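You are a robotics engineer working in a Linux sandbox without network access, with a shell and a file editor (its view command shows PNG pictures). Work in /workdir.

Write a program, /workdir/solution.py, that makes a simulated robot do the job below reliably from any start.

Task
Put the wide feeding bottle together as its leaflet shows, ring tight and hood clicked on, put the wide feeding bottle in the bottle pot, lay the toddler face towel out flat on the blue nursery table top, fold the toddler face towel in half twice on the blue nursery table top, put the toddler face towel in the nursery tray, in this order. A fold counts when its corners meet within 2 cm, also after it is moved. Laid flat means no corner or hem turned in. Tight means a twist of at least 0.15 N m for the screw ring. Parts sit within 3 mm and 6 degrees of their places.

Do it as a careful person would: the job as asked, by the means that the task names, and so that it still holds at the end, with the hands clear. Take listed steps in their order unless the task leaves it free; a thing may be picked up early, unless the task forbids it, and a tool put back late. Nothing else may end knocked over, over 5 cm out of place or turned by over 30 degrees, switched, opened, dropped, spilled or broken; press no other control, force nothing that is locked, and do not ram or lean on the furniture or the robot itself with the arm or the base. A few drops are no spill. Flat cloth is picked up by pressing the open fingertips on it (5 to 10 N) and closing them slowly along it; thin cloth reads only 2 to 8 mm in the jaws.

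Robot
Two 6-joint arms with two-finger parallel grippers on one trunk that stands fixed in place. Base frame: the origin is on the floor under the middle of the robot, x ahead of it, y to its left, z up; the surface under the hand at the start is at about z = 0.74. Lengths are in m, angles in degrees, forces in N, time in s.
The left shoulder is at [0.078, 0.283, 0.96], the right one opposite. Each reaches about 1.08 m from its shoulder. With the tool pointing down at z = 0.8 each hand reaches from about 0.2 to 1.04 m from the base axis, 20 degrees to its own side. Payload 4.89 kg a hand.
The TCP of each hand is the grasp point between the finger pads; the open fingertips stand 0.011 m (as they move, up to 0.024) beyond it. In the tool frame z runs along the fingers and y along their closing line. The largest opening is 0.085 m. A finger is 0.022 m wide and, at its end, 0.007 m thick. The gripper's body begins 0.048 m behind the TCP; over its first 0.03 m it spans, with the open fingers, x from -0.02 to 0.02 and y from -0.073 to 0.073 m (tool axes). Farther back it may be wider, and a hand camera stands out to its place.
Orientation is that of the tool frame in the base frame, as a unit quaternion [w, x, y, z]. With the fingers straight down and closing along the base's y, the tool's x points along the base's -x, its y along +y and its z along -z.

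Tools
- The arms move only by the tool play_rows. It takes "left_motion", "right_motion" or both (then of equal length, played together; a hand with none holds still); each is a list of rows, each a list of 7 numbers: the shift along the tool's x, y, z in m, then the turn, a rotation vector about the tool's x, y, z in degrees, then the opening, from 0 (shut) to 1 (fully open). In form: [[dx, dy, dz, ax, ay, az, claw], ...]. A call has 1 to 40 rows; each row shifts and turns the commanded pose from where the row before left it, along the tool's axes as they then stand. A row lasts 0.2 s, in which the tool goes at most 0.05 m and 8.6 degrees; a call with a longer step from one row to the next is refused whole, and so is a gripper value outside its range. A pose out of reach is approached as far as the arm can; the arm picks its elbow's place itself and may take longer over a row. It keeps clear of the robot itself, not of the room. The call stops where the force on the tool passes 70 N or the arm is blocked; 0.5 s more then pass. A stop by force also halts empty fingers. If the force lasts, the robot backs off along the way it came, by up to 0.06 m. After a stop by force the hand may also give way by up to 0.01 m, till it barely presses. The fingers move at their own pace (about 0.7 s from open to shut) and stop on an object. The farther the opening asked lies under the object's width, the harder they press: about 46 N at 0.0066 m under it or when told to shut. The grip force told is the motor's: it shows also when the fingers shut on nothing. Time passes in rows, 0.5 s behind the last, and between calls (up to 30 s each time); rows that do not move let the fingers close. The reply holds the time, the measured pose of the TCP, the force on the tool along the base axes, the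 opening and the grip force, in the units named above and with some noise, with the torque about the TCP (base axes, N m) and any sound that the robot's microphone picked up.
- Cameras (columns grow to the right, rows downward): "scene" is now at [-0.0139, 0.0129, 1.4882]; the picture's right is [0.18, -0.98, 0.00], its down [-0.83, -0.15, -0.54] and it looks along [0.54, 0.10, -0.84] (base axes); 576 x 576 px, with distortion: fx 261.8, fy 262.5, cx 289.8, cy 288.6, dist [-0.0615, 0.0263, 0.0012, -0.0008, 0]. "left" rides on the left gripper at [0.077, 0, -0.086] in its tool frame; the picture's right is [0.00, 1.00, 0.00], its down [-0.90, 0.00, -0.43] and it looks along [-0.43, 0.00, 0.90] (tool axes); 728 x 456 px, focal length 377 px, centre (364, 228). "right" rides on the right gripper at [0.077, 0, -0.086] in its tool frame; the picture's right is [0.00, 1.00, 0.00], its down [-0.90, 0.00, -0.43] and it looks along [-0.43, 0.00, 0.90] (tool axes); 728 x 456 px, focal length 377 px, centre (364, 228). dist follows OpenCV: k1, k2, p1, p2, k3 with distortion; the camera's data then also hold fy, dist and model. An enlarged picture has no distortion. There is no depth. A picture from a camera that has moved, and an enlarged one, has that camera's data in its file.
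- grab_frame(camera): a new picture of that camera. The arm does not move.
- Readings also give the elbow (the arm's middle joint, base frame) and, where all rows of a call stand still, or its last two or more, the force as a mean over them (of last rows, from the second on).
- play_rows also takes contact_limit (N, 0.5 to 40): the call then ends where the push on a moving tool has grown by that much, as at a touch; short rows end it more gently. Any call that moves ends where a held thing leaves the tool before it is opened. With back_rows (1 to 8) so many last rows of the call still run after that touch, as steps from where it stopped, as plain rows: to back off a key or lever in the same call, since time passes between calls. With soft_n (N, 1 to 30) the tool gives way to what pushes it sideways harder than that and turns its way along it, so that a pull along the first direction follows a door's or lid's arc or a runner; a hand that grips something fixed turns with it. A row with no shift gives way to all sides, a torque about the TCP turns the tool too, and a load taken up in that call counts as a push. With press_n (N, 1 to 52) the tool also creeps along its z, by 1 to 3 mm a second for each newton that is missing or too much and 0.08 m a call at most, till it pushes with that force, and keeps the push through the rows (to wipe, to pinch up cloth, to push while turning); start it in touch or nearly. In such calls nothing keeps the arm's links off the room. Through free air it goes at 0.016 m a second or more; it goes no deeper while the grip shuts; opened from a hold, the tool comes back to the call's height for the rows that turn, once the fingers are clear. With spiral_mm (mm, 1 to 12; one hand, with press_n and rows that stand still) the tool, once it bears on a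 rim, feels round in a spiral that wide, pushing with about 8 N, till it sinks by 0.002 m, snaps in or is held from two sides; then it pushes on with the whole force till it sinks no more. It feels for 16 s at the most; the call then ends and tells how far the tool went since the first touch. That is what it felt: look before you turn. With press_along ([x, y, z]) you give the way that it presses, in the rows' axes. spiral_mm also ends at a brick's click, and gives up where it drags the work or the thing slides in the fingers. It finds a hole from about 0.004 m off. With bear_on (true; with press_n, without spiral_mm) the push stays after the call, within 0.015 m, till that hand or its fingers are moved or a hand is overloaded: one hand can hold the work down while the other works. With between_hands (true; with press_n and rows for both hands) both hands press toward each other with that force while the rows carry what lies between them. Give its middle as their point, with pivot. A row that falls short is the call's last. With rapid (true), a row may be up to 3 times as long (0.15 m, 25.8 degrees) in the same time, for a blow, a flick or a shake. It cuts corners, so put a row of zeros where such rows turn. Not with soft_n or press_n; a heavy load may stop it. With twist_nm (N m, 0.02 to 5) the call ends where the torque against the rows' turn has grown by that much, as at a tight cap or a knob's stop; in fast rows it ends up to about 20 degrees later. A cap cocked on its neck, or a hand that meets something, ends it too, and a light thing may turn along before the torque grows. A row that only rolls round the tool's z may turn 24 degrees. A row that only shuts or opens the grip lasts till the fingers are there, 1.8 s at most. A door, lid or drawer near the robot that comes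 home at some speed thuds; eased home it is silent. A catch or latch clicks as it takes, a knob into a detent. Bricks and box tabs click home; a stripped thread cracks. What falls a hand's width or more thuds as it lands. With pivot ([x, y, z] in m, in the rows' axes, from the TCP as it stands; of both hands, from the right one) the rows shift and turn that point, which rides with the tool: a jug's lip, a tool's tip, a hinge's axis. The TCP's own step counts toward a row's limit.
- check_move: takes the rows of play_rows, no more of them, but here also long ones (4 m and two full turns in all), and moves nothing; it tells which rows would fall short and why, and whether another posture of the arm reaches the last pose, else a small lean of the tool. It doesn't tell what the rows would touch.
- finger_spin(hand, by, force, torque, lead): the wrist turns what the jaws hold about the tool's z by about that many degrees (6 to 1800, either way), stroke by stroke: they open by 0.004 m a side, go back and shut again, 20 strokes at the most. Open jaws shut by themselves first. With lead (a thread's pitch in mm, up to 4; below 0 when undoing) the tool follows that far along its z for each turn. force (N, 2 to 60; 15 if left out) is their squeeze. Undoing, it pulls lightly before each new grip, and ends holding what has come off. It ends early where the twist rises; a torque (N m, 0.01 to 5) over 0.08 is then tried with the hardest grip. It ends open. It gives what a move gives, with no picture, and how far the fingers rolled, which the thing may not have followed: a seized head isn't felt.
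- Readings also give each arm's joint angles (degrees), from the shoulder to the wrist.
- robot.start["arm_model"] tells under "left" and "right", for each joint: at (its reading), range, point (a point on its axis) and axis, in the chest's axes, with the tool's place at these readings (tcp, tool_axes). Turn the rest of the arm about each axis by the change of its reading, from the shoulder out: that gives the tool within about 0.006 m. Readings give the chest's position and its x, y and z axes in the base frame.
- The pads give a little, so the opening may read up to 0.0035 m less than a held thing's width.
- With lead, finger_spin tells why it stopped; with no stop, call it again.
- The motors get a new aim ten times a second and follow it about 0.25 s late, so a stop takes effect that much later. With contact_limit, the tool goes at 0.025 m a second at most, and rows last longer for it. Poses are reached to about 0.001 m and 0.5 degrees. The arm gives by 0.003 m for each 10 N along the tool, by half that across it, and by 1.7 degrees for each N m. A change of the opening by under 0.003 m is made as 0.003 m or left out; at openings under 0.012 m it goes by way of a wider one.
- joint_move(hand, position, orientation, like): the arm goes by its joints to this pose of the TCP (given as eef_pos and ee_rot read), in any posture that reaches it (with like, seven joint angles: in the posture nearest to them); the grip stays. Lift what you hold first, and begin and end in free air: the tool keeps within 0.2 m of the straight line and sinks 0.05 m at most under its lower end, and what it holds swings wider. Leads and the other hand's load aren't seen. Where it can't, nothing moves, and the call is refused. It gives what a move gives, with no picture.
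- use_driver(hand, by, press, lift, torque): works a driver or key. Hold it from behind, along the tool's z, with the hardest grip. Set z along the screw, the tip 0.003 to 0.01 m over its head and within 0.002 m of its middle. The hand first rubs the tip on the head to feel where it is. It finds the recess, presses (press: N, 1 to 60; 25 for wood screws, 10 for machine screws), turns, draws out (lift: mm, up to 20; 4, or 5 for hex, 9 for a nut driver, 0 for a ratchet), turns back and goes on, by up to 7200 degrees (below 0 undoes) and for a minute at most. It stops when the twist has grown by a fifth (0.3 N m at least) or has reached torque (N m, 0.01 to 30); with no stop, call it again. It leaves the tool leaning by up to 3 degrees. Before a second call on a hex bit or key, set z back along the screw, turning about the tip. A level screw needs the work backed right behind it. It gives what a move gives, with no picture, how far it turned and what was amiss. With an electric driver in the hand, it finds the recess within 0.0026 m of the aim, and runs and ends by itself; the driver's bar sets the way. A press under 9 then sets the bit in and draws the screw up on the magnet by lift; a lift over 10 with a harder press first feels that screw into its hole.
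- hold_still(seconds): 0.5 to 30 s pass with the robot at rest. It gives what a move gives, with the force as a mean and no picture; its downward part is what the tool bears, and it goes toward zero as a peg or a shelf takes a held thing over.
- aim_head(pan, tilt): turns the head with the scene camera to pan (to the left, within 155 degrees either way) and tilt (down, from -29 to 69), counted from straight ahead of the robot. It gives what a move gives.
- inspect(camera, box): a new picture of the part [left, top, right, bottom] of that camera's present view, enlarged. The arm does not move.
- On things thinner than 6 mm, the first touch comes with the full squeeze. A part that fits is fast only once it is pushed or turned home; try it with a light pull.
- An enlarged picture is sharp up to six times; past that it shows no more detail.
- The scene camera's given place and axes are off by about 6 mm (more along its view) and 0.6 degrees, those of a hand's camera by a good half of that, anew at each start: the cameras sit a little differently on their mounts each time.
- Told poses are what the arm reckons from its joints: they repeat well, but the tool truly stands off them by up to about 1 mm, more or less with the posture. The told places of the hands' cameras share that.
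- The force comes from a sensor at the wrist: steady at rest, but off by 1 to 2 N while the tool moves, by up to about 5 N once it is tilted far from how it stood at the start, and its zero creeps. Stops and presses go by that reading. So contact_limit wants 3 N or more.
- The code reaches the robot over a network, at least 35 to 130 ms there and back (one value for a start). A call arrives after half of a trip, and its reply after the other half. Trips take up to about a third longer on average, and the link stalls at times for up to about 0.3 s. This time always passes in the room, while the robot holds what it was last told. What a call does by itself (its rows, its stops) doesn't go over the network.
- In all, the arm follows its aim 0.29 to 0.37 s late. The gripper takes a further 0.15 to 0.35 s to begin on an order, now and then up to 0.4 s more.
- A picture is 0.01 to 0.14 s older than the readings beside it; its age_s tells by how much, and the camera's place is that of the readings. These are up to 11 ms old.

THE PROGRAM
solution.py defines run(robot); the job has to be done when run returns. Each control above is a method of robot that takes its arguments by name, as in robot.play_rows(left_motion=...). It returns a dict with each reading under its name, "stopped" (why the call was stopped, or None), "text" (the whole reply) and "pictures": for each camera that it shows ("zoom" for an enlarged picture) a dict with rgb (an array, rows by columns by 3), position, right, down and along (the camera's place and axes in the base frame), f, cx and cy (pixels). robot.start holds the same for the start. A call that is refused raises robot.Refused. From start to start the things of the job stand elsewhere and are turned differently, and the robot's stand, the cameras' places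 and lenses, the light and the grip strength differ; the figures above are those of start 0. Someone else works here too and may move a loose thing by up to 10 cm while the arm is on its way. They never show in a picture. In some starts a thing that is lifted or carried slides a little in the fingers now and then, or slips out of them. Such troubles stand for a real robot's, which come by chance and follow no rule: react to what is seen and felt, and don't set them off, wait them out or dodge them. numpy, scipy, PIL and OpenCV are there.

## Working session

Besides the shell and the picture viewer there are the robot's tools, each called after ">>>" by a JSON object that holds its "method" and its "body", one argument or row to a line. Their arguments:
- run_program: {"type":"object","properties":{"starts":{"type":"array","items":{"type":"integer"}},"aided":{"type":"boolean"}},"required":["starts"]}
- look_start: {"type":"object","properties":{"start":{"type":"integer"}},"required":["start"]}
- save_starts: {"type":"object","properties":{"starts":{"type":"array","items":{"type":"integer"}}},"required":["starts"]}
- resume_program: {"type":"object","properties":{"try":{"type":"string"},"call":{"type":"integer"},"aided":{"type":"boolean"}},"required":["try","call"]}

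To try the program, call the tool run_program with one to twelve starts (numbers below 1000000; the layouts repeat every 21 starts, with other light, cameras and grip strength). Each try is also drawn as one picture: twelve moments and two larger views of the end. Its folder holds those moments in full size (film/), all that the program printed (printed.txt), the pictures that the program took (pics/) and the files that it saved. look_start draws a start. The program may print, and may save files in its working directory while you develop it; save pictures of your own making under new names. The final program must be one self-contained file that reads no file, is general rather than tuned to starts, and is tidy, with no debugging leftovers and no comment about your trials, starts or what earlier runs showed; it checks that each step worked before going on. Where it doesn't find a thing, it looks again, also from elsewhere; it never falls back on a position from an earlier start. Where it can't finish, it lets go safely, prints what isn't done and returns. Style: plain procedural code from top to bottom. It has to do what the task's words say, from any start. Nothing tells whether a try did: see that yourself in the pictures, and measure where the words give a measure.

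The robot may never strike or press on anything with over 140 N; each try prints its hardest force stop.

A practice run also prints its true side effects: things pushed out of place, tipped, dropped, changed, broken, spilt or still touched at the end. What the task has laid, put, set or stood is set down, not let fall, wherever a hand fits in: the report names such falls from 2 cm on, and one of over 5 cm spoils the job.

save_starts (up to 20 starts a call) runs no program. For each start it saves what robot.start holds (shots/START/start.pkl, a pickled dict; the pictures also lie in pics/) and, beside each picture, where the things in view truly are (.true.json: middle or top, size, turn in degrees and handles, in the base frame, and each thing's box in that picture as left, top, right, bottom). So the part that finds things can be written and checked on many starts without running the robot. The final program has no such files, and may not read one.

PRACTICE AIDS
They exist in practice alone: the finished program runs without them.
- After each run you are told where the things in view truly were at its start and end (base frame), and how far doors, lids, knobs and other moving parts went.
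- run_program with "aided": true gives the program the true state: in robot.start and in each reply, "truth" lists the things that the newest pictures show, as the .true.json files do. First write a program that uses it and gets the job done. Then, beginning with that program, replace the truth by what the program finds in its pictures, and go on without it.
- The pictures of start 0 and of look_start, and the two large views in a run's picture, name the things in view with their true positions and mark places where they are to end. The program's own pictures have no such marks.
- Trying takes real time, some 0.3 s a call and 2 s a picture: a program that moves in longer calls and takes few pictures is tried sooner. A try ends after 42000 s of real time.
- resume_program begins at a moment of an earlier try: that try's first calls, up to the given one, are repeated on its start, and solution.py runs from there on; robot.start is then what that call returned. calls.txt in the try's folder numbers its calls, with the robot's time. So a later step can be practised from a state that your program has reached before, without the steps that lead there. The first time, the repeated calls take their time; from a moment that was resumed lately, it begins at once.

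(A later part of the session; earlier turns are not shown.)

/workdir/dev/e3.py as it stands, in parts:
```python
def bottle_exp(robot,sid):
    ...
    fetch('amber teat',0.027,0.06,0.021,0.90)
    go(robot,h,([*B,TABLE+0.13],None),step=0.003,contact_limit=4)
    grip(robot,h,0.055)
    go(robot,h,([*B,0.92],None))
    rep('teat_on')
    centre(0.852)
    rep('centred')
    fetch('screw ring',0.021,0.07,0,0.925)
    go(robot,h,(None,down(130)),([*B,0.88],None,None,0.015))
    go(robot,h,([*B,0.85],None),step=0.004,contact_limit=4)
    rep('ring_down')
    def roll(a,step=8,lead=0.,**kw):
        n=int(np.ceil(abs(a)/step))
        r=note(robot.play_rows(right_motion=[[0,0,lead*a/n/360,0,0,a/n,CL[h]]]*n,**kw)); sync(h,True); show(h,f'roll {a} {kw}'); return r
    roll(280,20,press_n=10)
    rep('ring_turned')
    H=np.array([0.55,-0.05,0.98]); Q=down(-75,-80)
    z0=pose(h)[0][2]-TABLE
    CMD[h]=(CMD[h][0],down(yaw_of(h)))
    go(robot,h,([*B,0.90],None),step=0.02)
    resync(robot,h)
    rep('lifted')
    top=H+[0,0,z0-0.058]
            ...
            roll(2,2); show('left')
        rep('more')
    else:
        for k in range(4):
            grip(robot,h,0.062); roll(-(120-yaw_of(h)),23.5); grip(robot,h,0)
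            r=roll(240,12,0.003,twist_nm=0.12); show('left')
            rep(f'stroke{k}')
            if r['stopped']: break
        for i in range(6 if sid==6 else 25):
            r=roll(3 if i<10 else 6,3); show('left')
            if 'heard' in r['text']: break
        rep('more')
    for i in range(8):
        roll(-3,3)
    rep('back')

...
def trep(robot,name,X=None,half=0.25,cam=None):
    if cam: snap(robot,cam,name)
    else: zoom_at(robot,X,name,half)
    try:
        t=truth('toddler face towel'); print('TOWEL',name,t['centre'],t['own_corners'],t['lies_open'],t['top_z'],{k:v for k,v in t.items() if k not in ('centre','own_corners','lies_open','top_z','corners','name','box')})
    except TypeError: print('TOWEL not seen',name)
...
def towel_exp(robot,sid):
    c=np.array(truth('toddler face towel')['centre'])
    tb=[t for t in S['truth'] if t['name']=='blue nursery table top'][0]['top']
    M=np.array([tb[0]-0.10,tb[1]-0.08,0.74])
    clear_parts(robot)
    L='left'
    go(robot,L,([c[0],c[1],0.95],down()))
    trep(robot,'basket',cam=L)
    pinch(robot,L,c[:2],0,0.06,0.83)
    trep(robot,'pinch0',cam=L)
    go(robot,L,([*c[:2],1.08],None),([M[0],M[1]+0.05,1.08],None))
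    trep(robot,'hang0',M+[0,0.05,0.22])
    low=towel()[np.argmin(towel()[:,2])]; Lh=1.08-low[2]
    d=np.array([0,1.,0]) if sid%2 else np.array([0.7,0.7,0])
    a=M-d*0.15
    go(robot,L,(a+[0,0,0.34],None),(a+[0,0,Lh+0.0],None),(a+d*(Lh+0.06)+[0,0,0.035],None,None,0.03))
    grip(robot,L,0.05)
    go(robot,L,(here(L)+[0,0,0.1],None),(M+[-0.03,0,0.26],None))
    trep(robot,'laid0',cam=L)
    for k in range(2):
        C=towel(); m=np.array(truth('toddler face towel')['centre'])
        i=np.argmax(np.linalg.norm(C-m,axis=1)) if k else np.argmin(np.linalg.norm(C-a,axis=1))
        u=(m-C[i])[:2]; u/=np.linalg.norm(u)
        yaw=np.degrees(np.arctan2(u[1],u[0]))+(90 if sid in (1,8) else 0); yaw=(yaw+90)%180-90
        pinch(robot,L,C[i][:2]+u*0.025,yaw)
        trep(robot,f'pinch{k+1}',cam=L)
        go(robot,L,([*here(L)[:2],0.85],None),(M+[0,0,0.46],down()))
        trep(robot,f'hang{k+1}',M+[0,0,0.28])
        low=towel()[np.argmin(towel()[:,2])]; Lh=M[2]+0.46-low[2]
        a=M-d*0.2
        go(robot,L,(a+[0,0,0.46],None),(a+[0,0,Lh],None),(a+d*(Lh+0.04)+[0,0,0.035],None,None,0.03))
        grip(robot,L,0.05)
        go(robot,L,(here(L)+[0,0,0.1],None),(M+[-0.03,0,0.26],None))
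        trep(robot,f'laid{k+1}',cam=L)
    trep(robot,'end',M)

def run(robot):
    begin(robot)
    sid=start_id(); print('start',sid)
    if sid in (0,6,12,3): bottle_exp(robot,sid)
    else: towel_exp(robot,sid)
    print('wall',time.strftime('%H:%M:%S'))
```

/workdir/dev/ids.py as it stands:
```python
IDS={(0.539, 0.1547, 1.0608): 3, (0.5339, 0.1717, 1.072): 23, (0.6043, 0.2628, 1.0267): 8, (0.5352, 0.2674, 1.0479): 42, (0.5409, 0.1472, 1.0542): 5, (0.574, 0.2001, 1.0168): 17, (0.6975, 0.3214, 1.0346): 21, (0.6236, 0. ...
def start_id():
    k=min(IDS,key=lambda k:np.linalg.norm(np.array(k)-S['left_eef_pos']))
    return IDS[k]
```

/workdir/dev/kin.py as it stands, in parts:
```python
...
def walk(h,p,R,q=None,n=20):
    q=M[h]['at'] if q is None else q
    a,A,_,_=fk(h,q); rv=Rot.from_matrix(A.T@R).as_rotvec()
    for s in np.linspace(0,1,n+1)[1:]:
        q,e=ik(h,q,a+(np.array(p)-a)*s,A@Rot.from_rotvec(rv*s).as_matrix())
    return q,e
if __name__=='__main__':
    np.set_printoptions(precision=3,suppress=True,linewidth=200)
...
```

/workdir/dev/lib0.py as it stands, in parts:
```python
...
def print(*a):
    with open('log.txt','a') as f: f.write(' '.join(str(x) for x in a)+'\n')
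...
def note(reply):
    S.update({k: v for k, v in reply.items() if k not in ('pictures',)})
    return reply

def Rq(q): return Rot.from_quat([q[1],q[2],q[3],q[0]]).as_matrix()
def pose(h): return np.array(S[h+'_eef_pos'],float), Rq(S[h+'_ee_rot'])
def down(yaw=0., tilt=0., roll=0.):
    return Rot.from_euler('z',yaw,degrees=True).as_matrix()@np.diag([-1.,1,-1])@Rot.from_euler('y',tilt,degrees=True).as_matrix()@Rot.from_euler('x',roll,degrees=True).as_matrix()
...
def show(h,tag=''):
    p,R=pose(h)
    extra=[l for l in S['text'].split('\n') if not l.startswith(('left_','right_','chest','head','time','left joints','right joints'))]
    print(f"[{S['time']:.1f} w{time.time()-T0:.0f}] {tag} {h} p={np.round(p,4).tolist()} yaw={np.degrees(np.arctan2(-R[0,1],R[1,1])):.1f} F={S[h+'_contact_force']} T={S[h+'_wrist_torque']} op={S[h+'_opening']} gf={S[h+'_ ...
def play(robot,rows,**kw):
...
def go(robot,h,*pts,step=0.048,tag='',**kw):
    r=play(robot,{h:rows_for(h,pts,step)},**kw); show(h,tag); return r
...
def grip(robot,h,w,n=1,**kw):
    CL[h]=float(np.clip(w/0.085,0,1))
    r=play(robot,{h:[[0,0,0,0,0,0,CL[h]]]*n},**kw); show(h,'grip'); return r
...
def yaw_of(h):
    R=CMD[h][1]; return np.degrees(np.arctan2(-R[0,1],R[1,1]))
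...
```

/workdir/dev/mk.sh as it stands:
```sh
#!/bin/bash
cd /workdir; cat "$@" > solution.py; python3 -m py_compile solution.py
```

```bash
cd /workdir; sed -i 's/down(130)),(\[\*B,0.88\]/down(150)),([*B,0.88]/; s/roll(280,20,press_n=10)/roll(270,20,press_n=10)/' dev/e3.py
cat > dev/mock.py <<'E'
"""kinematic stand-in for the robot, to catch crashes and bad rows before a real try"""
import sys,pickle,json,copy,os,importlib.util,numpy as np
from scipy.spatial.transform import Rotation as Rot
sys.path.insert(0,'/workdir/dev'); import kin
class Refused(Exception): pass
class Mock:
    Refused=Refused
    def __init__(s,sid):
        s.start=pickle.load(open(f'/workdir/shots/{sid}/start.pkl','rb')); s.truth=json.load(open(f'/workdir/shots/{sid}/pics/000_scene.true.json'))['things']
        s.start['truth']=s.truth; s.t=0; s.n=0
        s.P={h:np.array(s.start[h+'_eef_pos']) for h in('left','right')}
        s.R={h:Rot.from_quat(np.roll(s.start[h+'_ee_rot'],-1)).as_matrix() for h in s.P}; s.o={h:0.085 for h in s.P}
        s.q={h:np.array(s.start[h+'_joint angles']) for h in s.P}
    def rep(s,**k):
        d={a:b for a,b in s.start.items() if a!='pictures'}; d['pictures']={}; d['time']=s.t; d['text']='time: 0'; s.n+=1
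        for h in s.P:
            d[h+'_eef_pos']=s.P[h].tolist(); d[h+'_ee_rot']=np.roll(Rot.from_matrix(s.R[h]).as_quat(),1).tolist(); d[h+'_opening']=s.o[h]; d[h+'_joint angles']=s.q[h].tolist()
        d.update(k); return d
    def play_rows(s,left_motion=None,right_motion=None,rapid=False,**k):
        if left_motion and right_motion: assert len(left_motion)==len(right_motion)
        for h,m in(('left',left_motion),('right',right_motion)):
            if not m: continue
            assert 1<=len(m)<=40; json.dumps(m); worst=0
            for r in m:
                r=np.array(r); f=3 if rapid else 1
                assert np.linalg.norm(r[:3])<=0.05*f and 0<=r[6]<=1,r
                assert np.linalg.norm(r[3:6])<=(24 if np.abs(r[:5]).max()<1e-3 and not rapid else 8.6*f),r
                s.P[h]=s.P[h]+s.R[h]@r[:3]; s.R[h]=s.R[h]@Rot.from_rotvec(r[3:6],degrees=True).as_matrix(); s.o[h]=r[6]*0.085
                s.q[h],e=kin.ik(h,s.q[h],s.P[h],s.R[h]); worst=max(worst,e)
            if worst>0.002: sys.stderr.write(f'call {s.n} {h} out of reach {worst:.3f} {s.P[h].round(3)} {s.q[h].round()}\n')
        s.t+=0.2*len(left_motion or right_motion)+0.7
        return s.rep()
    def grab_frame(s,camera): return s.rep(pictures={camera:s.start['pictures'][camera]})
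    def inspect(s,camera,box): return s.rep(pictures={'zoom':s.start['pictures'][camera]})
    def hold_still(s,seconds): s.t+=seconds+0.5; return s.rep()
    def finger_spin(s,**k): return s.rep()
    def aim_head(s,**k): return s.rep()
    def check_move(s,**k): return s.rep()
if __name__=='__main__':
    os.makedirs('/tmp/mock',exist_ok=True); os.chdir('/tmp/mock')
    for sid in sys.argv[1:]:
        sp=importlib.util.spec_from_file_location('sol','/workdir/solution.py'); m=importlib.util.module_from_spec(sp); sp.loader.exec_module(m)
        r=Mock(int(sid)); m.run(r); print(sid,'ok',r.n,'calls',round(r.t),'s')
E
dev/mk.sh dev/lib0.py dev/ids.py dev/e3.py; python3 dev/mock.py 0 6 12 3 1 8 13 7 4 15
```

```text
0 ok 91 calls 91 s
6 ok 108 calls 129 s
12 ok 127 calls 151 s
3 ok 91 calls 91 s
1 ok 55 calls 111 s
8 ok 53 calls 108 s
13 ok 55 calls 110 s
7 ok 53 calls 108 s
4 ok 53 calls 107 s
15 ok 55 calls 109 s
call 102 right out of reach 0.028 [ 0.55  -0.05   1.024] [ 24.  17.   0.  88. 105.  90. 175.]
call 103 right out of reach 0.060 [ 0.55  -0.05   1.024] [ 24.  17.   0.  88. 105.  90. 175.]
call 104 right out of reach 0.091 [ 0.55  -0.05   1.024] [ 24.  17.   0.  88. 105.  90. 175.]
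call 105 right out of reach 0.123 [ 0.55  -0.05   1.024] [ 24.  17.   0.  88. 105.  90. 175.]
call 106 right out of reach 0.154 [ 0.55  -0.05   1.024] [ 24.  17.   0.  88. 105.  90. 175.]
call 107 right out of reach 0.185 [ 0.55  -0.05   1.024] [ 24.  17.   0.  88. 105.  90. 175.]
call 108 right out of reach 0.217 [ 0.55  -0.05   1.024] [ 24.  17.   0.  88. 105.  90. 175.]
call 109 right out of reach 0.248 [ 0.55  -0.05   1.024] [ 24.  17.   0.  88. 105.  90. 175.]
call 110 right out of reach 0.280 [ 0.55  -0.05   1.024] [ 24.  17.   0.  88. 105.  90. 175.]
call 111 right out of reach 0.311 [ 0.55  -0.05   1.024] [ 24.  17.   0.  88. 105.  90. 175.]
call 112 right out of reach 0.342 [ 0.55  -0.05   1.024] [ 24.  17.   0.  88. 105.  90. 175.]
call 113 right out of reach 0.374 [ 0.55  -0.05   1.024] [ 24.  17.   0.  88. 105.  90. 175.]
call 114 right out of reach 0.405 [ 0.55  -0.05   1.024] [ 24.  17.   0.  88. 105.  90. 175.]
call 115 right out of reach 0.437 [ 0.55  -0.05   1.024] [ 24.  17.   0.  88. 105.  90. 175.]
call 116 right out of reach 0.468 [ 0.55  -0.05   1.024] [ 24.  17.   0.  88. 105.  90. 175.]
call 118 right out of reach 0.452 [ 0.55  -0.05   1.024] [ 24.  17.   0.  88. 105.  90. 175.]
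call 119 right out of reach 0.437 [ 0.55  -0.05   1.024] [ 24.  17.   0.  88. 105.  90. 175.]
call 120 right out of reach 0.421 [ 0.55  -0.05   1.024] [ 24.  17.   0.  88. 105.  90. 175.]
call 121 right out of reach 0.405 [ 0.55  -0.05   1.024] [ 24.  17.   0.  88. 105.  90. 175.]
call 122 right out of reach 0.390 [ 0.55  -0.05   1.024] [ 24.  17.   0.  88. 105.  90. 175.]
call 123 right out of reach 0.374 [ 0.55  -0.05   1.024] [ 24.  17.   0.  88. 105.  90. 175.]
call 124 right out of reach 0.358 [ 0.55  -0.05   1.024] [ 24.  17.   0.  88. 105.  90. 175.]
call 125 right out of reach 0.342 [ 0.55  -0.05   1.024] [ 24.  17.   0.  88. 105.  90. 175.]
call 40 left out of reach 1.010 [0.655 0.313 0.775] [-154.  -95.    0.   81.  -41.   82.  175.]
call 41 left out of reach 0.344 [0.655 0.313 0.775] [-154.  -95.    0.   81.  -41.   82.  175.]
call 42 left out of reach 0.295 [0.625 0.02  1.   ] [-133.  -65.    0.    2.  -66.   88.  175.]
call 44 left out of reach 0.431 [0.575 0.504 0.775] [-166.  -95.    0.  104.  -25.   73.  175.]
call 45 left out of reach 0.470 [0.575 0.504 0.74 ] [-165.  -95.    0.  110.  -24.   69.  175.]
call 46 left out of reach 0.470 [0.575 0.504 0.74 ] [-165.  -95.    0.  110.  -24.   69.  175.]
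call 48 left out of reach 0.487 [0.655 0.02  1.203] [-127.  -28.    0.    2.  -66.   66.  175.]
call 50 left out of reach 0.648 [0.655 0.313 0.775] [-154.  -95.    0.   81.  -41.   82.  175.]
call 51 left out of reach 0.344 [0.655 0.313 0.775] [-154.  -95.    0.   81.  -41.   82.  175.]
call 52 left out of reach 0.295 [0.625 0.02  1.   ] [-133.  -65.    0.    2.  -66.   88.  175.]
call 28 left out of reach 0.346 [0.654 0.167 0.775] [ 11.  37.   0.  98. 136.  90.  11.]
call 36 left out of reach 0.096 [ 0.656 -0.08   1.203] [30. 58.  0.  2. 49. 90. 30.]
call 38 left out of reach 1.022 [0.654 0.217 0.775] [  6.  20.   0. 164. -66.  90.   6.]
call 39 left out of reach 0.745 [0.654 0.217 0.775] [  6.  20.   0. 164. -66.  90.   6.]
call 40 left out of reach 0.917 [ 0.625 -0.08   1.   ] [ 33.  -4.   0. 164. -66.  93.  31.]
call 42 left out of reach 1.263 [0.574 0.376 0.775] [-159.  -46.    0.    2.  -66.  -90.  -22.]
call 43 left out of reach 1.284 [0.574 0.376 0.74 ] [-159.  -48.    0.    2.  -66.  -90.  -22.]
call 44 left out of reach 1.284 [0.574 0.376 0.74 ] [-159.  -48.    0.    2.  -66.  -90.  -22.]
call 46 left out of reach 1.261 [ 0.656 -0.08   1.203] [-128.  -12.    0.    2.  -66.  -90.   50.]
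call 48 left out of reach 1.346 [0.654 0.217 0.775] [-147.  -41.    0.    2.  -66.  -89.   31.]
call 49 left out of reach 1.297 [0.654 0.217 0.775] [-148.  -41.    0.    2.  -66.  -90.   31.]
call 50 left out of reach 1.280 [ 0.625 -0.08   1.   ] [-127.  -24.    0.    2.  -66.  -90.   52.]
call 40 left out of reach 1.028 [0.606 0.311 0.775] [-150.  -95.    0.   95.  -32.   79.  175.]
call 41 left out of reach 0.380 [0.606 0.311 0.775] [-150.  -95.    0.   95.  -32.   79.  175.]
call 42 left out of reach 0.336 [0.575 0.02  1.   ] [-130.  -83.    0.   29.  -54.   90.  175.]
call 44 left out of reach 0.350 [0.518 0.492 0.775] [-170.  -95.    0.  113.  -23.   91.  140.]
call 45 left out of reach 0.395 [0.518 0.492 0.74 ] [-170.  -95.    0.  118.  -23.   91.  139.]
call 46 left out of reach 0.395 [0.518 0.492 0.74 ] [-170.  -95.    0.  118.  -23.   91.  139.]
call 48 left out of reach 0.453 [0.604 0.02  1.203] [-123.  -31.    0.    2.  -66.   66.  175.]
call 50 left out of reach 0.623 [0.606 0.311 0.775] [-150.  -95.    0.   95.  -32.   79.  175.]
call 51 left out of reach 0.380 [0.606 0.311 0.775] [-150.  -95.    0.   95.  -32.   79.  175.]
call 52 left out of reach 0.336 [0.575 0.02  1.   ] [-130.  -83.    0.   29.  -54.   90.  175.]
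```

```bash
cd /workdir; python3 - <<'E'
s=open('dev/e3.py').read()
s=s.replace("        for i in range(6 if sid==6 else 25):","        grip(robot,h,0.062); roll(-(60-yaw_of(h)),23.5); grip(robot,h,0)\n        for i in range(6 if sid==6 else 25):")
s=s.replace("M=np.array([tb[0]-0.10,tb[1]-0.08,0.74])","M=np.array([tb[0]-0.14,tb[1]-0.05,0.74]); G=np.array([0.48,0.13,0.74])")
s=s.replace("(M+[0,0,0.46],down()))","(G+[0,0,0.44],down()))").replace("trep(robot,f'hang{k+1}',M+[0,0,0.28])","trep(robot,f'hang{k+1}',G+[0,0,0.26])").replace("Lh=M[2]+0.46-low[2]","Lh=M[2]+0.44-low[2]").replace("go(robot,L,(a+[0,0,0.46],None),(a+[0,0,Lh],None)","go(robot,L,(a+[0,0,Lh+0.01],None),(a+[0,0,Lh],None)")
s=s.replace("d=np.array([0,1.,0]) if sid%2 else np.array([0.7,0.7,0])","d=np.array([-0.3,0.95,0]) if sid%2 else np.array([0.7,0.7,0])")
s=s.replace("a=M-d*0.2\n","a=M-d*0.17\n")
open('dev/e3.py','w').write(s)
s=open('dev/mock.py').read()
s=s.replace("            if worst>0.002:","            if worst>0.002:\n                s.q[h]=kin.walk(h,s.P[h],s.R[h])[0]\n            if worst>0.002:")
open('dev/mock.py','w').write(s)
E
dev/mk.sh dev/lib0.py dev/ids.py dev/e3.py; python3 dev/mock.py 12 9 8 13 0 16 2 15 2>&1 | head -30
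```

```text
12 ok 130 calls 155 s
9 ok 53 calls 106 s
8 ok 53 calls 107 s
13 ok 55 calls 109 s
0 ok 91 calls 91 s
16 ok 53 calls 107 s
2 ok 53 calls 108 s
15 ok 55 calls 108 s
```

>>> {"method": "run_program", "body": {
  "starts": [0,6,12,3,8,13,16,2,15],
  "aided": true
}}

```text
start 0: the program ran to its end; ended at 136 s after 91 calls; force stops 0; side effects: feed ring is still touched; picture: runs/007_start0/film.png
truly, at the start (base frame, m): wide feeding bottle middle [0.593, -0.027, 0.792], turned 84.0 degrees; grip sleeve middle [0.658, 0.096, 0.756], turned 127.0 degrees; air vent middle [0.541, 0.263, 0.75], turned -76.0 degrees; amber teat middle [0.475, 0.199, 0.76], turned 114.0 degrees; screw ring middle [0.519, 0.11, 0.751], turned -159.0 degrees; teat hood middle [0.421, -0.03, 0.766], turned 76.0 degrees; bottle pot top [0.368, -0.138, 0.744], turned -108.0 degrees; toddler face towel middle [0.53, 0.475, 0.767], its own corners [[0.61, 0.503, 0.776], [0.62, 0.433, 0.747], [0.601, 0.451, 0.76], [0.464, 0.573, 0.747]], 26% lying open; blue nursery table top top [0.655, 0.15, 0.74], turned -90.0 degrees; nursery tray top [0.592, -0.212, 0.744], turned -98.0 degrees; nursery tray middle [0.592, -0.212, 0.757], turned -98.0 degrees; bottle pot middle [0.368, -0.138, 0.77], turned -108.0 degrees; bottle leaflet middle [0.854, 0.161, 0.873], turned -97.0 degrees; small towel basket middle [0.531, 0.512, 0.762], turned -113.0 degrees
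truly, at the end (base frame, m): wide feeding bottle middle [0.594, -0.028, 0.792], turned 73.0 degrees; grip sleeve middle [0.454, 0.041, 0.77], turned 43.0 degrees; air vent middle [0.594, -0.027, 0.843], turned 18.0 degrees; amber teat middle [0.593, -0.027, 0.87], turned -156.0 degrees; screw ring middle [0.551, -0.056, 1.003], turned 65.0 degrees; teat hood middle [0.421, -0.03, 0.766], turned 76.0 degrees; bottle pot top [0.368, -0.138, 0.744], turned -108.0 degrees; toddler face towel middle [0.53, 0.475, 0.767], its own corners [[0.61, 0.503, 0.776], [0.62, 0.433, 0.747], [0.601, 0.451, 0.76], [0.464, 0.573, 0.747]], 26% lying open; blue nursery table top top [0.655, 0.15, 0.74], turned -90.0 degrees; nursery tray top [0.592, -0.212, 0.744], turned -98.0 degrees; nursery tray middle [0.592, -0.212, 0.757], turned -98.0 degrees; bottle pot middle [0.368, -0.138, 0.77], turned -108.0 degrees; bottle leaflet middle [0.854, 0.161, 0.873], turned -97.0 degrees

start 6: the program ran to its end; ended at 139 s after 106 calls; force stops 0; side effects: feed bottle is still touched; feed ring is still touched; picture: runs/007_start6/film.png
truly, at the start (base frame, m): wide feeding bottle middle [0.609, 0.069, 0.792], turned 103.0 degrees; grip sleeve middle [0.435, 0.153, 0.756], turned -90.0 degrees; air vent middle [0.571, 0.185, 0.75], turned 9.0 degrees; amber teat middle [0.512, -0.062, 0.76], turned -162.0 degrees; screw ring middle [0.354, 0.049, 0.751], turned -8.0 degrees; teat hood middle [0.494, 0.069, 0.766], turned 174.0 degrees; bottle pot top [0.369, -0.248, 0.744], turned -110.0 degrees; toddler face towel middle [0.529, 0.426, 0.767], its own corners [[0.611, 0.455, 0.776], [0.62, 0.383, 0.747], [0.602, 0.406, 0.762], [0.461, 0.524,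 0.747]], 26% lying open; blue nursery table top top [0.655, 0.1, 0.74], turned -90.0 degrees; nursery tray top [0.583, -0.267, 0.744], turned -88.0 degrees; nursery tray middle [0.583, -0.267, 0.757], turned -88.0 degrees; small towel basket middle [0.539, 0.457, 0.762], turned -93.0 degrees; bottle pot middle [0.369, -0.248, 0.77], turned -110.0 degrees; bottle leaflet middle [0.848, 0.052, 0.873], turned -83.0 degrees
truly, at the end (base frame, m): wide feeding bottle middle [0.55, -0.05, 0.975], turned 90.0 degrees; grip sleeve middle [0.453, 0.207, 0.77], turned 81.0 degrees; air vent middle [0.551, -0.051, 1.026], turned 60.0 degrees; amber teat middle [0.532, -0.036, 0.76], turned -168.0 degrees; screw ring middle [0.55, -0.051, 1.027], turned 93.0 degrees; teat hood middle [0.493, 0.067, 0.766], turned 174.0 degrees; bottle pot top [0.369, -0.248, 0.744], turned -110.0 degrees; toddler face towel middle [0.529, 0.426, 0.767], its own corners [[0.611, 0.455, 0.776], [0.62, 0.383, 0.747], [0.602, 0.406, 0.762], [0.461, 0.524, 0.747]], 26% lying open; blue nursery table top top [0.655, 0.1, 0.74], turned -90.0 degrees; nursery tray top [0.583, -0.267, 0.744], turned -88.0 degrees; nursery tray middle [0.583, -0.267, 0.757], turned -88.0 degrees; bottle pot middle [0.369, -0.248, 0.77], turned -110.0 degrees; bottle leaflet middle [0.848, 0.052, 0.873], turned -83.0 degrees

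start 12: the program ran to its end; ended at 175 s after 130 calls; force stops 0; side effects: feed ring is still touched; picture: runs/007_start12/film.png
truly, at the start (base frame, m): wide feeding bottle middle [0.637, 0.082, 0.792], turned 146.0 degrees; grip sleeve middle [0.377, 0.135, 0.756], turned -151.0 degrees; air vent middle [0.541, 0.054, 0.75], turned -79.0 degrees; amber teat middle [0.489, 0.176, 0.76], turned 0.0 degrees; screw ring middle [0.597, -0.063, 0.751], turned -86.0 degrees; teat hood middle [0.438, 0.039, 0.766], turned 151.0 degrees; toddler face towel middle [0.529, 0.371, 0.765], its own corners [[0.61, 0.403, 0.776], [0.62, 0.332, 0.748], [0.601, 0.355, 0.759], [0.465, 0.446, 0.782]], 28% lying open; blue nursery table top top [0.655, 0.05, 0.74], turned -90.0 degrees; nursery tray top [0.635, -0.308, 0.744], turned -68.0 degrees; nursery tray middle [0.635, -0.308, 0.757], turned -68.0 degrees; bottle pot middle [0.408, -0.268, 0.77], turned -104.0 degrees; bottle leaflet middle [0.858, 0.074, 0.873], turned -78.0 degrees; small towel basket middle [0.53, 0.356, 0.762], turned -77.0 degrees
truly, at the end (base frame, m): wide feeding bottle middle [0.638, 0.08, 0.792], turned -51.0 degrees; grip sleeve middle [0.449, 0.134, 0.77], turned -141.0 degrees; amber teat middle [0.491, 0.162, 0.76], turned -6.0 degrees; screw ring middle [0.557, -0.074, 0.968], turned -161.0 degrees; teat hood middle [0.438, 0.039, 0.766], turned 151.0 degrees; toddler face towel middle [0.529, 0.371, 0.765], its own corners [[0.61, 0.403, 0.776], [0.62, 0.332, 0.748], [0.601, 0.355, 0.759], [0.465, 0.446, 0.782]], 28% lying open; blue nursery table top top [0.655, 0.05, 0.74], turned -90.0 degrees; nursery tray top [0.635, -0.308, 0.744], turned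 -68.0 degrees; bottle pot middle [0.408, -0.268, 0.77], turned -104.0 degrees; nursery tray middle [0.635, -0.308, 0.757], turned -68.0 degrees; bottle leaflet middle [0.858, 0.074, 0.873], turned -78.0 degrees

start 3: the program ran to its end; ended at 181 s after 91 calls; force stops 0; side effects: feed bottle is still touched; feed ring is still touched; picture: runs/007_start3/film.png
truly, at the start (base frame, m): wide feeding bottle middle [0.548, -0.04, 0.792], turned -22.0 degrees; grip sleeve middle [0.379, 0.013, 0.756], turned -171.0 degrees; air vent middle [0.401, 0.107, 0.75], turned 40.0 degrees; amber teat middle [0.636, -0.035, 0.76], turned -139.0 degrees; screw ring middle [0.634, 0.053, 0.751], turned -6.0 degrees; teat hood middle [0.358, -0.114, 0.766], turned -170.0 degrees; bottle pot top [0.35, -0.272, 0.744], turned -108.0 degrees; toddler face towel middle [0.528, 0.325, 0.766], its own corners [[0.611, 0.353, 0.776], [0.62, 0.283, 0.748], [0.602, 0.301, 0.761], [0.463, 0.423, 0.747]], 26% lying open; blue nursery table top top [0.655, 0.0, 0.74], turned -90.0 degrees; nursery tray top [0.56, -0.245, 0.744], turned -87.0 degrees; nursery tray middle [0.56, -0.245, 0.757], turned -87.0 degrees; small towel basket middle [0.551, 0.349, 0.762], turned -91.0 degrees; bottle pot middle [0.35, -0.272, 0.77], turned -108.0 degrees; bottle leaflet middle [0.809, -0.04, 0.873], turned -90.0 degrees
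truly, at the end (base frame, m): wide feeding bottle middle [0.548, -0.049, 0.974], turned -1.0 degrees; grip sleeve middle [0.477, -0.016, 0.756], turned -165.0 degrees; amber teat middle [0.549, -0.05, 1.051], turned -126.0 degrees; screw ring middle [0.548, -0.05, 1.026], turned 33.0 degrees; teat hood middle [0.358, -0.114, 0.766], turned -170.0 degrees; bottle pot top [0.35, -0.272, 0.744], turned -108.0 degrees; toddler face towel middle [0.528, 0.325, 0.766], its own corners [[0.611, 0.353, 0.776], [0.62, 0.283, 0.748], [0.602, 0.301, 0.761], [0.463, 0.423, 0.747]], 26% lying open; blue nursery table top top [0.655, 0.0, 0.74], turned -90.0 degrees; nursery tray top [0.56, -0.245, 0.744], turned -87.0 degrees; bottle leaflet middle [0.809, -0.04, 0.873], turned -90.0 degrees; nursery tray middle [0.56, -0.245, 0.757], turned -87.0 degrees; bottle pot middle [0.35, -0.272, 0.77], turned -108.0 degrees

start 8: the program ran to its end; ended at 126 s after 53 calls; force stops 2, the hardest at 70 N; side effects: none; picture: runs/007_start8/film.png
truly, at the start (base frame, m): wide feeding bottle middle [0.543, 0.072, 0.792], turned 172.0 degrees; grip sleeve middle [0.535, 0.202, 0.756], turned -88.0 degrees; air vent middle [0.629, -0.064, 0.75], turned 132.0 degrees; amber teat middle [0.702, 0.065, 0.76], turned 142.0 degrees; screw ring middle [0.353, -0.065, 0.751], turned -99.0 degrees; teat hood middle [0.458, -0.095, 0.766], turned 140.0 degrees; bottle pot top [0.388, 0.022, 0.744], turned 93.0 degrees; toddler face towel middle [0.529, 0.373, 0.765], its own corners [[0.611, 0.405, 0.776], [0.62, 0.332, 0.747], [0.604, 0.361, 0.763], [0.462, 0.472, 0.747]], 28% lying open; blue nursery table top top [0.655, 0.05, 0.74], turned -90.0 degrees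; nursery tray top [0.545, -0.301, 0.744], turned -77.0 degrees; small towel basket middle [0.534, 0.396, 0.762], turned -68.0 degrees; bottle leaflet middle [0.855, 0.1, 0.873], turned -94.0 degrees; nursery tray middle [0.545, -0.301, 0.757], turned -77.0 degrees; bottle pot middle [0.388, 0.022, 0.77], turned 93.0 degrees
truly, at the end (base frame, m): wide feeding bottle middle [0.432, -0.504, 0.792], turned 168.0 degrees; grip sleeve middle [0.494, -0.5, 0.756], turned -85.0 degrees; air vent middle [0.547, -0.504, 0.75], turned 134.0 degrees; amber teat middle [0.596, -0.538, 0.76], turned 145.0 degrees; screw ring middle [0.621, -0.431, 0.751], turned -113.0 degrees; teat hood middle [0.691, -0.51, 0.766], turned 138.0 degrees; bottle pot top [0.403, 0.015, 0.744], turned 86.0 degrees; toddler face towel middle [0.562, 0.023, 0.758], its own corners [[0.666, 0.096, 0.743], [0.578, -0.027, 0.743], [0.657, 0.027, 0.755], [0.443, 0.045, 0.785]], 29% lying open; blue nursery table top top [0.655, 0.05, 0.74], turned -90.0 degrees; nursery tray top [0.545, -0.301, 0.744], turned -77.0 degrees; bottle pot middle [0.403, 0.015, 0.77], turned 86.0 degrees; nursery tray middle [0.545, -0.301, 0.757], turned -77.0 degrees; bottle leaflet middle [0.855, 0.1, 0.873], turned -94.0 degrees

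start 13: the program ran to its end; ended at 129 s after 55 calls; force stops 0; side effects: feed bottle on the floor; feed bottle was dropped, not set down; picture: runs/007_start13/film.png
truly, at the start (base frame, m): wide feeding bottle middle [0.59, 0.302, 0.792], turned -22.0 degrees; grip sleeve middle [0.383, 0.132, 0.756], turned -32.0 degrees; air vent middle [0.571, 0.199, 0.75], turned 162.0 degrees; amber teat middle [0.515, 0.082, 0.76], turned -68.0 degrees; screw ring middle [0.617, 0.083, 0.751], turned 99.0 degrees; teat hood middle [0.283, 0.066, 0.766], turned -74.0 degrees; bottle pot top [0.297, -0.122, 0.744], turned -78.0 degrees; toddler face towel middle [0.48, 0.478, 0.769], its own corners [[0.56, 0.504, 0.776], [0.57, 0.432, 0.748], [0.554, 0.455, 0.77], [0.408, 0.574, 0.747]], 25% lying open; blue nursery table top top [0.605, 0.15, 0.74], turned -90.0 degrees; nursery tray top [0.595, -0.189, 0.744], turned -79.0 degrees; nursery tray middle [0.595, -0.189, 0.757], turned -79.0 degrees; small towel basket middle [0.482, 0.52, 0.762], turned -99.0 degrees; bottle pot middle [0.297, -0.122, 0.77], turned -78.0 degrees; bottle leaflet middle [0.804, 0.209, 0.873], turned -81.0 degrees
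truly, at the end (base frame, m): grip sleeve middle [0.544, -0.377, 0.756], turned -34.0 degrees; air vent middle [0.593, -0.39, 0.75], turned 164.0 degrees; amber teat middle [0.645, -0.384, 0.76], turned -71.0 degrees; screw ring middle [0.69, -0.392, 0.751], turned 100.0 degrees; teat hood middle [0.738, -0.386, 0.764], turned -151.0 degrees; bottle pot top [0.297, -0.122, 0.744], turned -78.0 degrees; toddler face towel middle [0.41, 0.195, 0.75], its own corners [[0.477, 0.247, 0.743], [0.361, 0.398, 0.757], [0.569, 0.154, 0.743], [0.374, -0.01, 0.752]], 55% lying open; blue nursery table top top [0.605, 0.15, 0.74], turned -90.0 degrees; nursery tray top [0.595, -0.189, 0.744], turned -79.0 degrees; bottle pot middle [0.297, -0.122, 0.77], turned -78.0 degrees; bottle leaflet middle [0.804, 0.209, 0.873], turned -81.0 degrees; nursery tray middle [0.595, -0.189, 0.757], turned -79.0 degrees

start 16: the program ran to its end; ended at 128 s after 53 calls; force stops 0; side effects: none; picture: runs/007_start16/film.png
truly, at the start (base frame, m): wide feeding bottle middle [0.572, -0.169, 0.792], turned -120.0 degrees; grip sleeve middle [0.628, 0.018, 0.756], turned 166.0 degrees; air vent middle [0.518, -0.004, 0.75], turned -128.0 degrees; amber teat middle [0.48, -0.068, 0.76], turned -95.0 degrees; screw ring middle [0.336, 0.026, 0.751], turned 101.0 degrees; teat hood middle [0.603, -0.081, 0.766], turned 14.0 degrees; bottle pot top [0.375, -0.236, 0.744], turned -88.0 degrees; toddler face towel middle [0.529, 0.322, 0.765], its own corners [[0.611, 0.354, 0.776], [0.62, 0.283, 0.748], [0.603, 0.306, 0.759], [0.466, 0.42, 0.747]], 28% lying open; blue nursery table top top [0.655, 0.0, 0.74], turned -90.0 degrees; nursery tray top [0.645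, -0.37, 0.744], turned -119.0 degrees; nursery tray middle [0.645, -0.37, 0.757], turned -119.0 degrees; small towel basket middle [0.546, 0.326, 0.762], turned -107.0 degrees; bottle leaflet middle [0.825, 0.048, 0.873], turned -92.0 degrees; bottle pot middle [0.375, -0.236, 0.77], turned -88.0 degrees
truly, at the end (base frame, m): wide feeding bottle middle [0.572, -0.169, 0.792], turned -120.0 degrees; grip sleeve middle [0.589, -0.57, 0.756], turned 168.0 degrees; air vent middle [0.639, -0.573, 0.75], turned -130.0 degrees; amber teat middle [0.69, -0.57, 0.76], turned -98.0 degrees; screw ring middle [0.733, -0.566, 0.751], turned 104.0 degrees; teat hood middle [0.786, -0.575, 0.771], turned 16.0 degrees; bottle pot top [0.375, -0.236, 0.744], turned -88.0 degrees; toddler face towel middle [0.622, 0.015, 0.749], its own corners [[0.695, 0.18, 0.743], [0.563, -0.036, 0.754], [0.457, -0.081, 0.743], [0.678, -0.111, 0.744]], 49% lying open; blue nursery table top top [0.655, 0.0, 0.74], turned -90.0 degrees; nursery tray top [0.645, -0.37, 0.744], turned -119.0 degrees; bottle pot middle [0.375, -0.236, 0.77], turned -88.0 degrees; bottle leaflet middle [0.831, 0.048, 0.873], turned -93.0 degrees; nursery tray middle [0.645, -0.37, 0.757], turned -119.0 degrees

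start 2: the program ran to its end; ended at 124 s after 53 calls; force stops 0; side effects: none; picture: runs/007_start2/film.png
truly, at the start (base frame, m): wide feeding bottle middle [0.646, 0.046, 0.792], turned -44.0 degrees; grip sleeve middle [0.506, 0.075, 0.756], turned -85.0 degrees; air vent middle [0.402, 0.088, 0.75], turned 92.0 degrees; amber teat middle [0.693, 0.165, 0.76], turned 177.0 degrees; screw ring middle [0.544, -0.103, 0.751], turned -147.0 degrees; teat hood middle [0.642, -0.125, 0.766], turned -94.0 degrees; toddler face towel middle [0.579, 0.373, 0.765], its own corners [[0.657, 0.414, 0.788], [0.653, 0.334, 0.76], [0.655, 0.362, 0.758], [0.515, 0.474, 0.748]], 28% lying open; blue nursery table top top [0.705, 0.05, 0.74], turned -90.0 degrees; nursery tray top [0.712, -0.334, 0.744], turned -96.0 degrees; nursery tray middle [0.712, -0.334, 0.757], turned -96.0 degrees; bottle pot middle [0.499, -0.339, 0.77], turned -77.0 degrees; small towel basket middle [0.562, 0.406, 0.762], turned -119.0 degrees
truly, at the end (base frame, m): wide feeding bottle middle [0.598, -0.538, 0.792], turned -48.0 degrees; grip sleeve middle [0.662, -0.535, 0.756], turned -81.0 degrees; air vent middle [0.713, -0.534, 0.75], turned 117.0 degrees; amber teat middle [0.747, -0.535, 0.76], turned 171.0 degrees; screw ring middle [0.813, -0.537, 0.751], turned -147.0 degrees; teat hood middle [0.868, -0.533, 0.771], turned -93.0 degrees; bottle pot top [0.499, -0.339, 0.744], turned -77.0 degrees; toddler face towel middle [0.58, 0.005, 0.759], its own corners [[0.577, 0.092, 0.743], [0.672, -0.064, 0.744], [0.671, 0.002, 0.771], [0.44, 0.035, 0.744]], 29% lying open; blue nursery table top top [0.705, 0.05, 0.74], turned -90.0 degrees; nursery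 tray top [0.712, -0.334, 0.744], turned -96.0 degrees; bottle pot middle [0.499, -0.339, 0.77], turned -77.0 degrees; bottle leaflet middle [0.881, 0.145, 0.873], turned -99.0 degrees

start 15: the program ran to its end; ended at 129 s after 55 calls; force stops 0; side effects: feed sleeve on the floor; picture: runs/007_start15/film.png
truly, at the start (base frame, m): wide feeding bottle middle [0.427, 0.046, 0.792], turned 98.0 degrees; grip sleeve middle [0.71, 0.185, 0.756], turned -36.0 degrees; air vent middle [0.622, 0.129, 0.75], turned -121.0 degrees; amber teat middle [0.545, 0.011, 0.76], turned 124.0 degrees; screw ring middle [0.629, 0.003, 0.751], turned 110.0 degrees; teat hood middle [0.725, -0.02, 0.766], turned 66.0 degrees; toddler face towel middle [0.58, 0.422, 0.765], its own corners [[0.661, 0.452, 0.775], [0.67, 0.382, 0.749], [0.652, 0.403, 0.756], [0.5, 0.51, 0.766]], 27% lying open; blue nursery table top top [0.705, 0.1, 0.74], turned -90.0 degrees; nursery tray top [0.635, -0.233, 0.744], turned -88.0 degrees; nursery tray middle [0.635, -0.233, 0.757], turned -88.0 degrees; bottle pot middle [0.441, -0.247, 0.77], turned -63.0 degrees; small towel basket middle [0.617, 0.412, 0.762], turned -88.0 degrees
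truly, at the end (base frame, m): wide feeding bottle middle [0.533, -0.433, 0.792], turned 97.0 degrees; air vent middle [0.636, -0.433, 0.75], turned -124.0 degrees; amber teat middle [0.685, -0.437, 0.76], turned 126.0 degrees; screw ring middle [0.728, -0.436, 0.751], turned 108.0 degrees; teat hood middle [0.79, -0.431, 0.766], turned 66.0 degrees; bottle pot top [0.441, -0.247, 0.744], turned -63.0 degrees; toddler face towel middle [0.502, 0.144, 0.75], its own corners [[0.611, 0.191, 0.747], [0.46, 0.35, 0.753], [0.647, 0.084, 0.744], [0.491, -0.027, 0.744]], 54% lying open; blue nursery table top top [0.705, 0.1, 0.74], turned -90.0 degrees; nursery tray top [0.635, -0.233, 0.744], turned -88.0 degrees; bottle pot middle [0.441, -0.247, 0.77], turned -63.0 degrees; bottle leaflet middle [0.887, 0.11, 0.873], turned -87.0 degrees; nursery tray middle [0.635, -0.233, 0.757], turned -88.0 degrees
```

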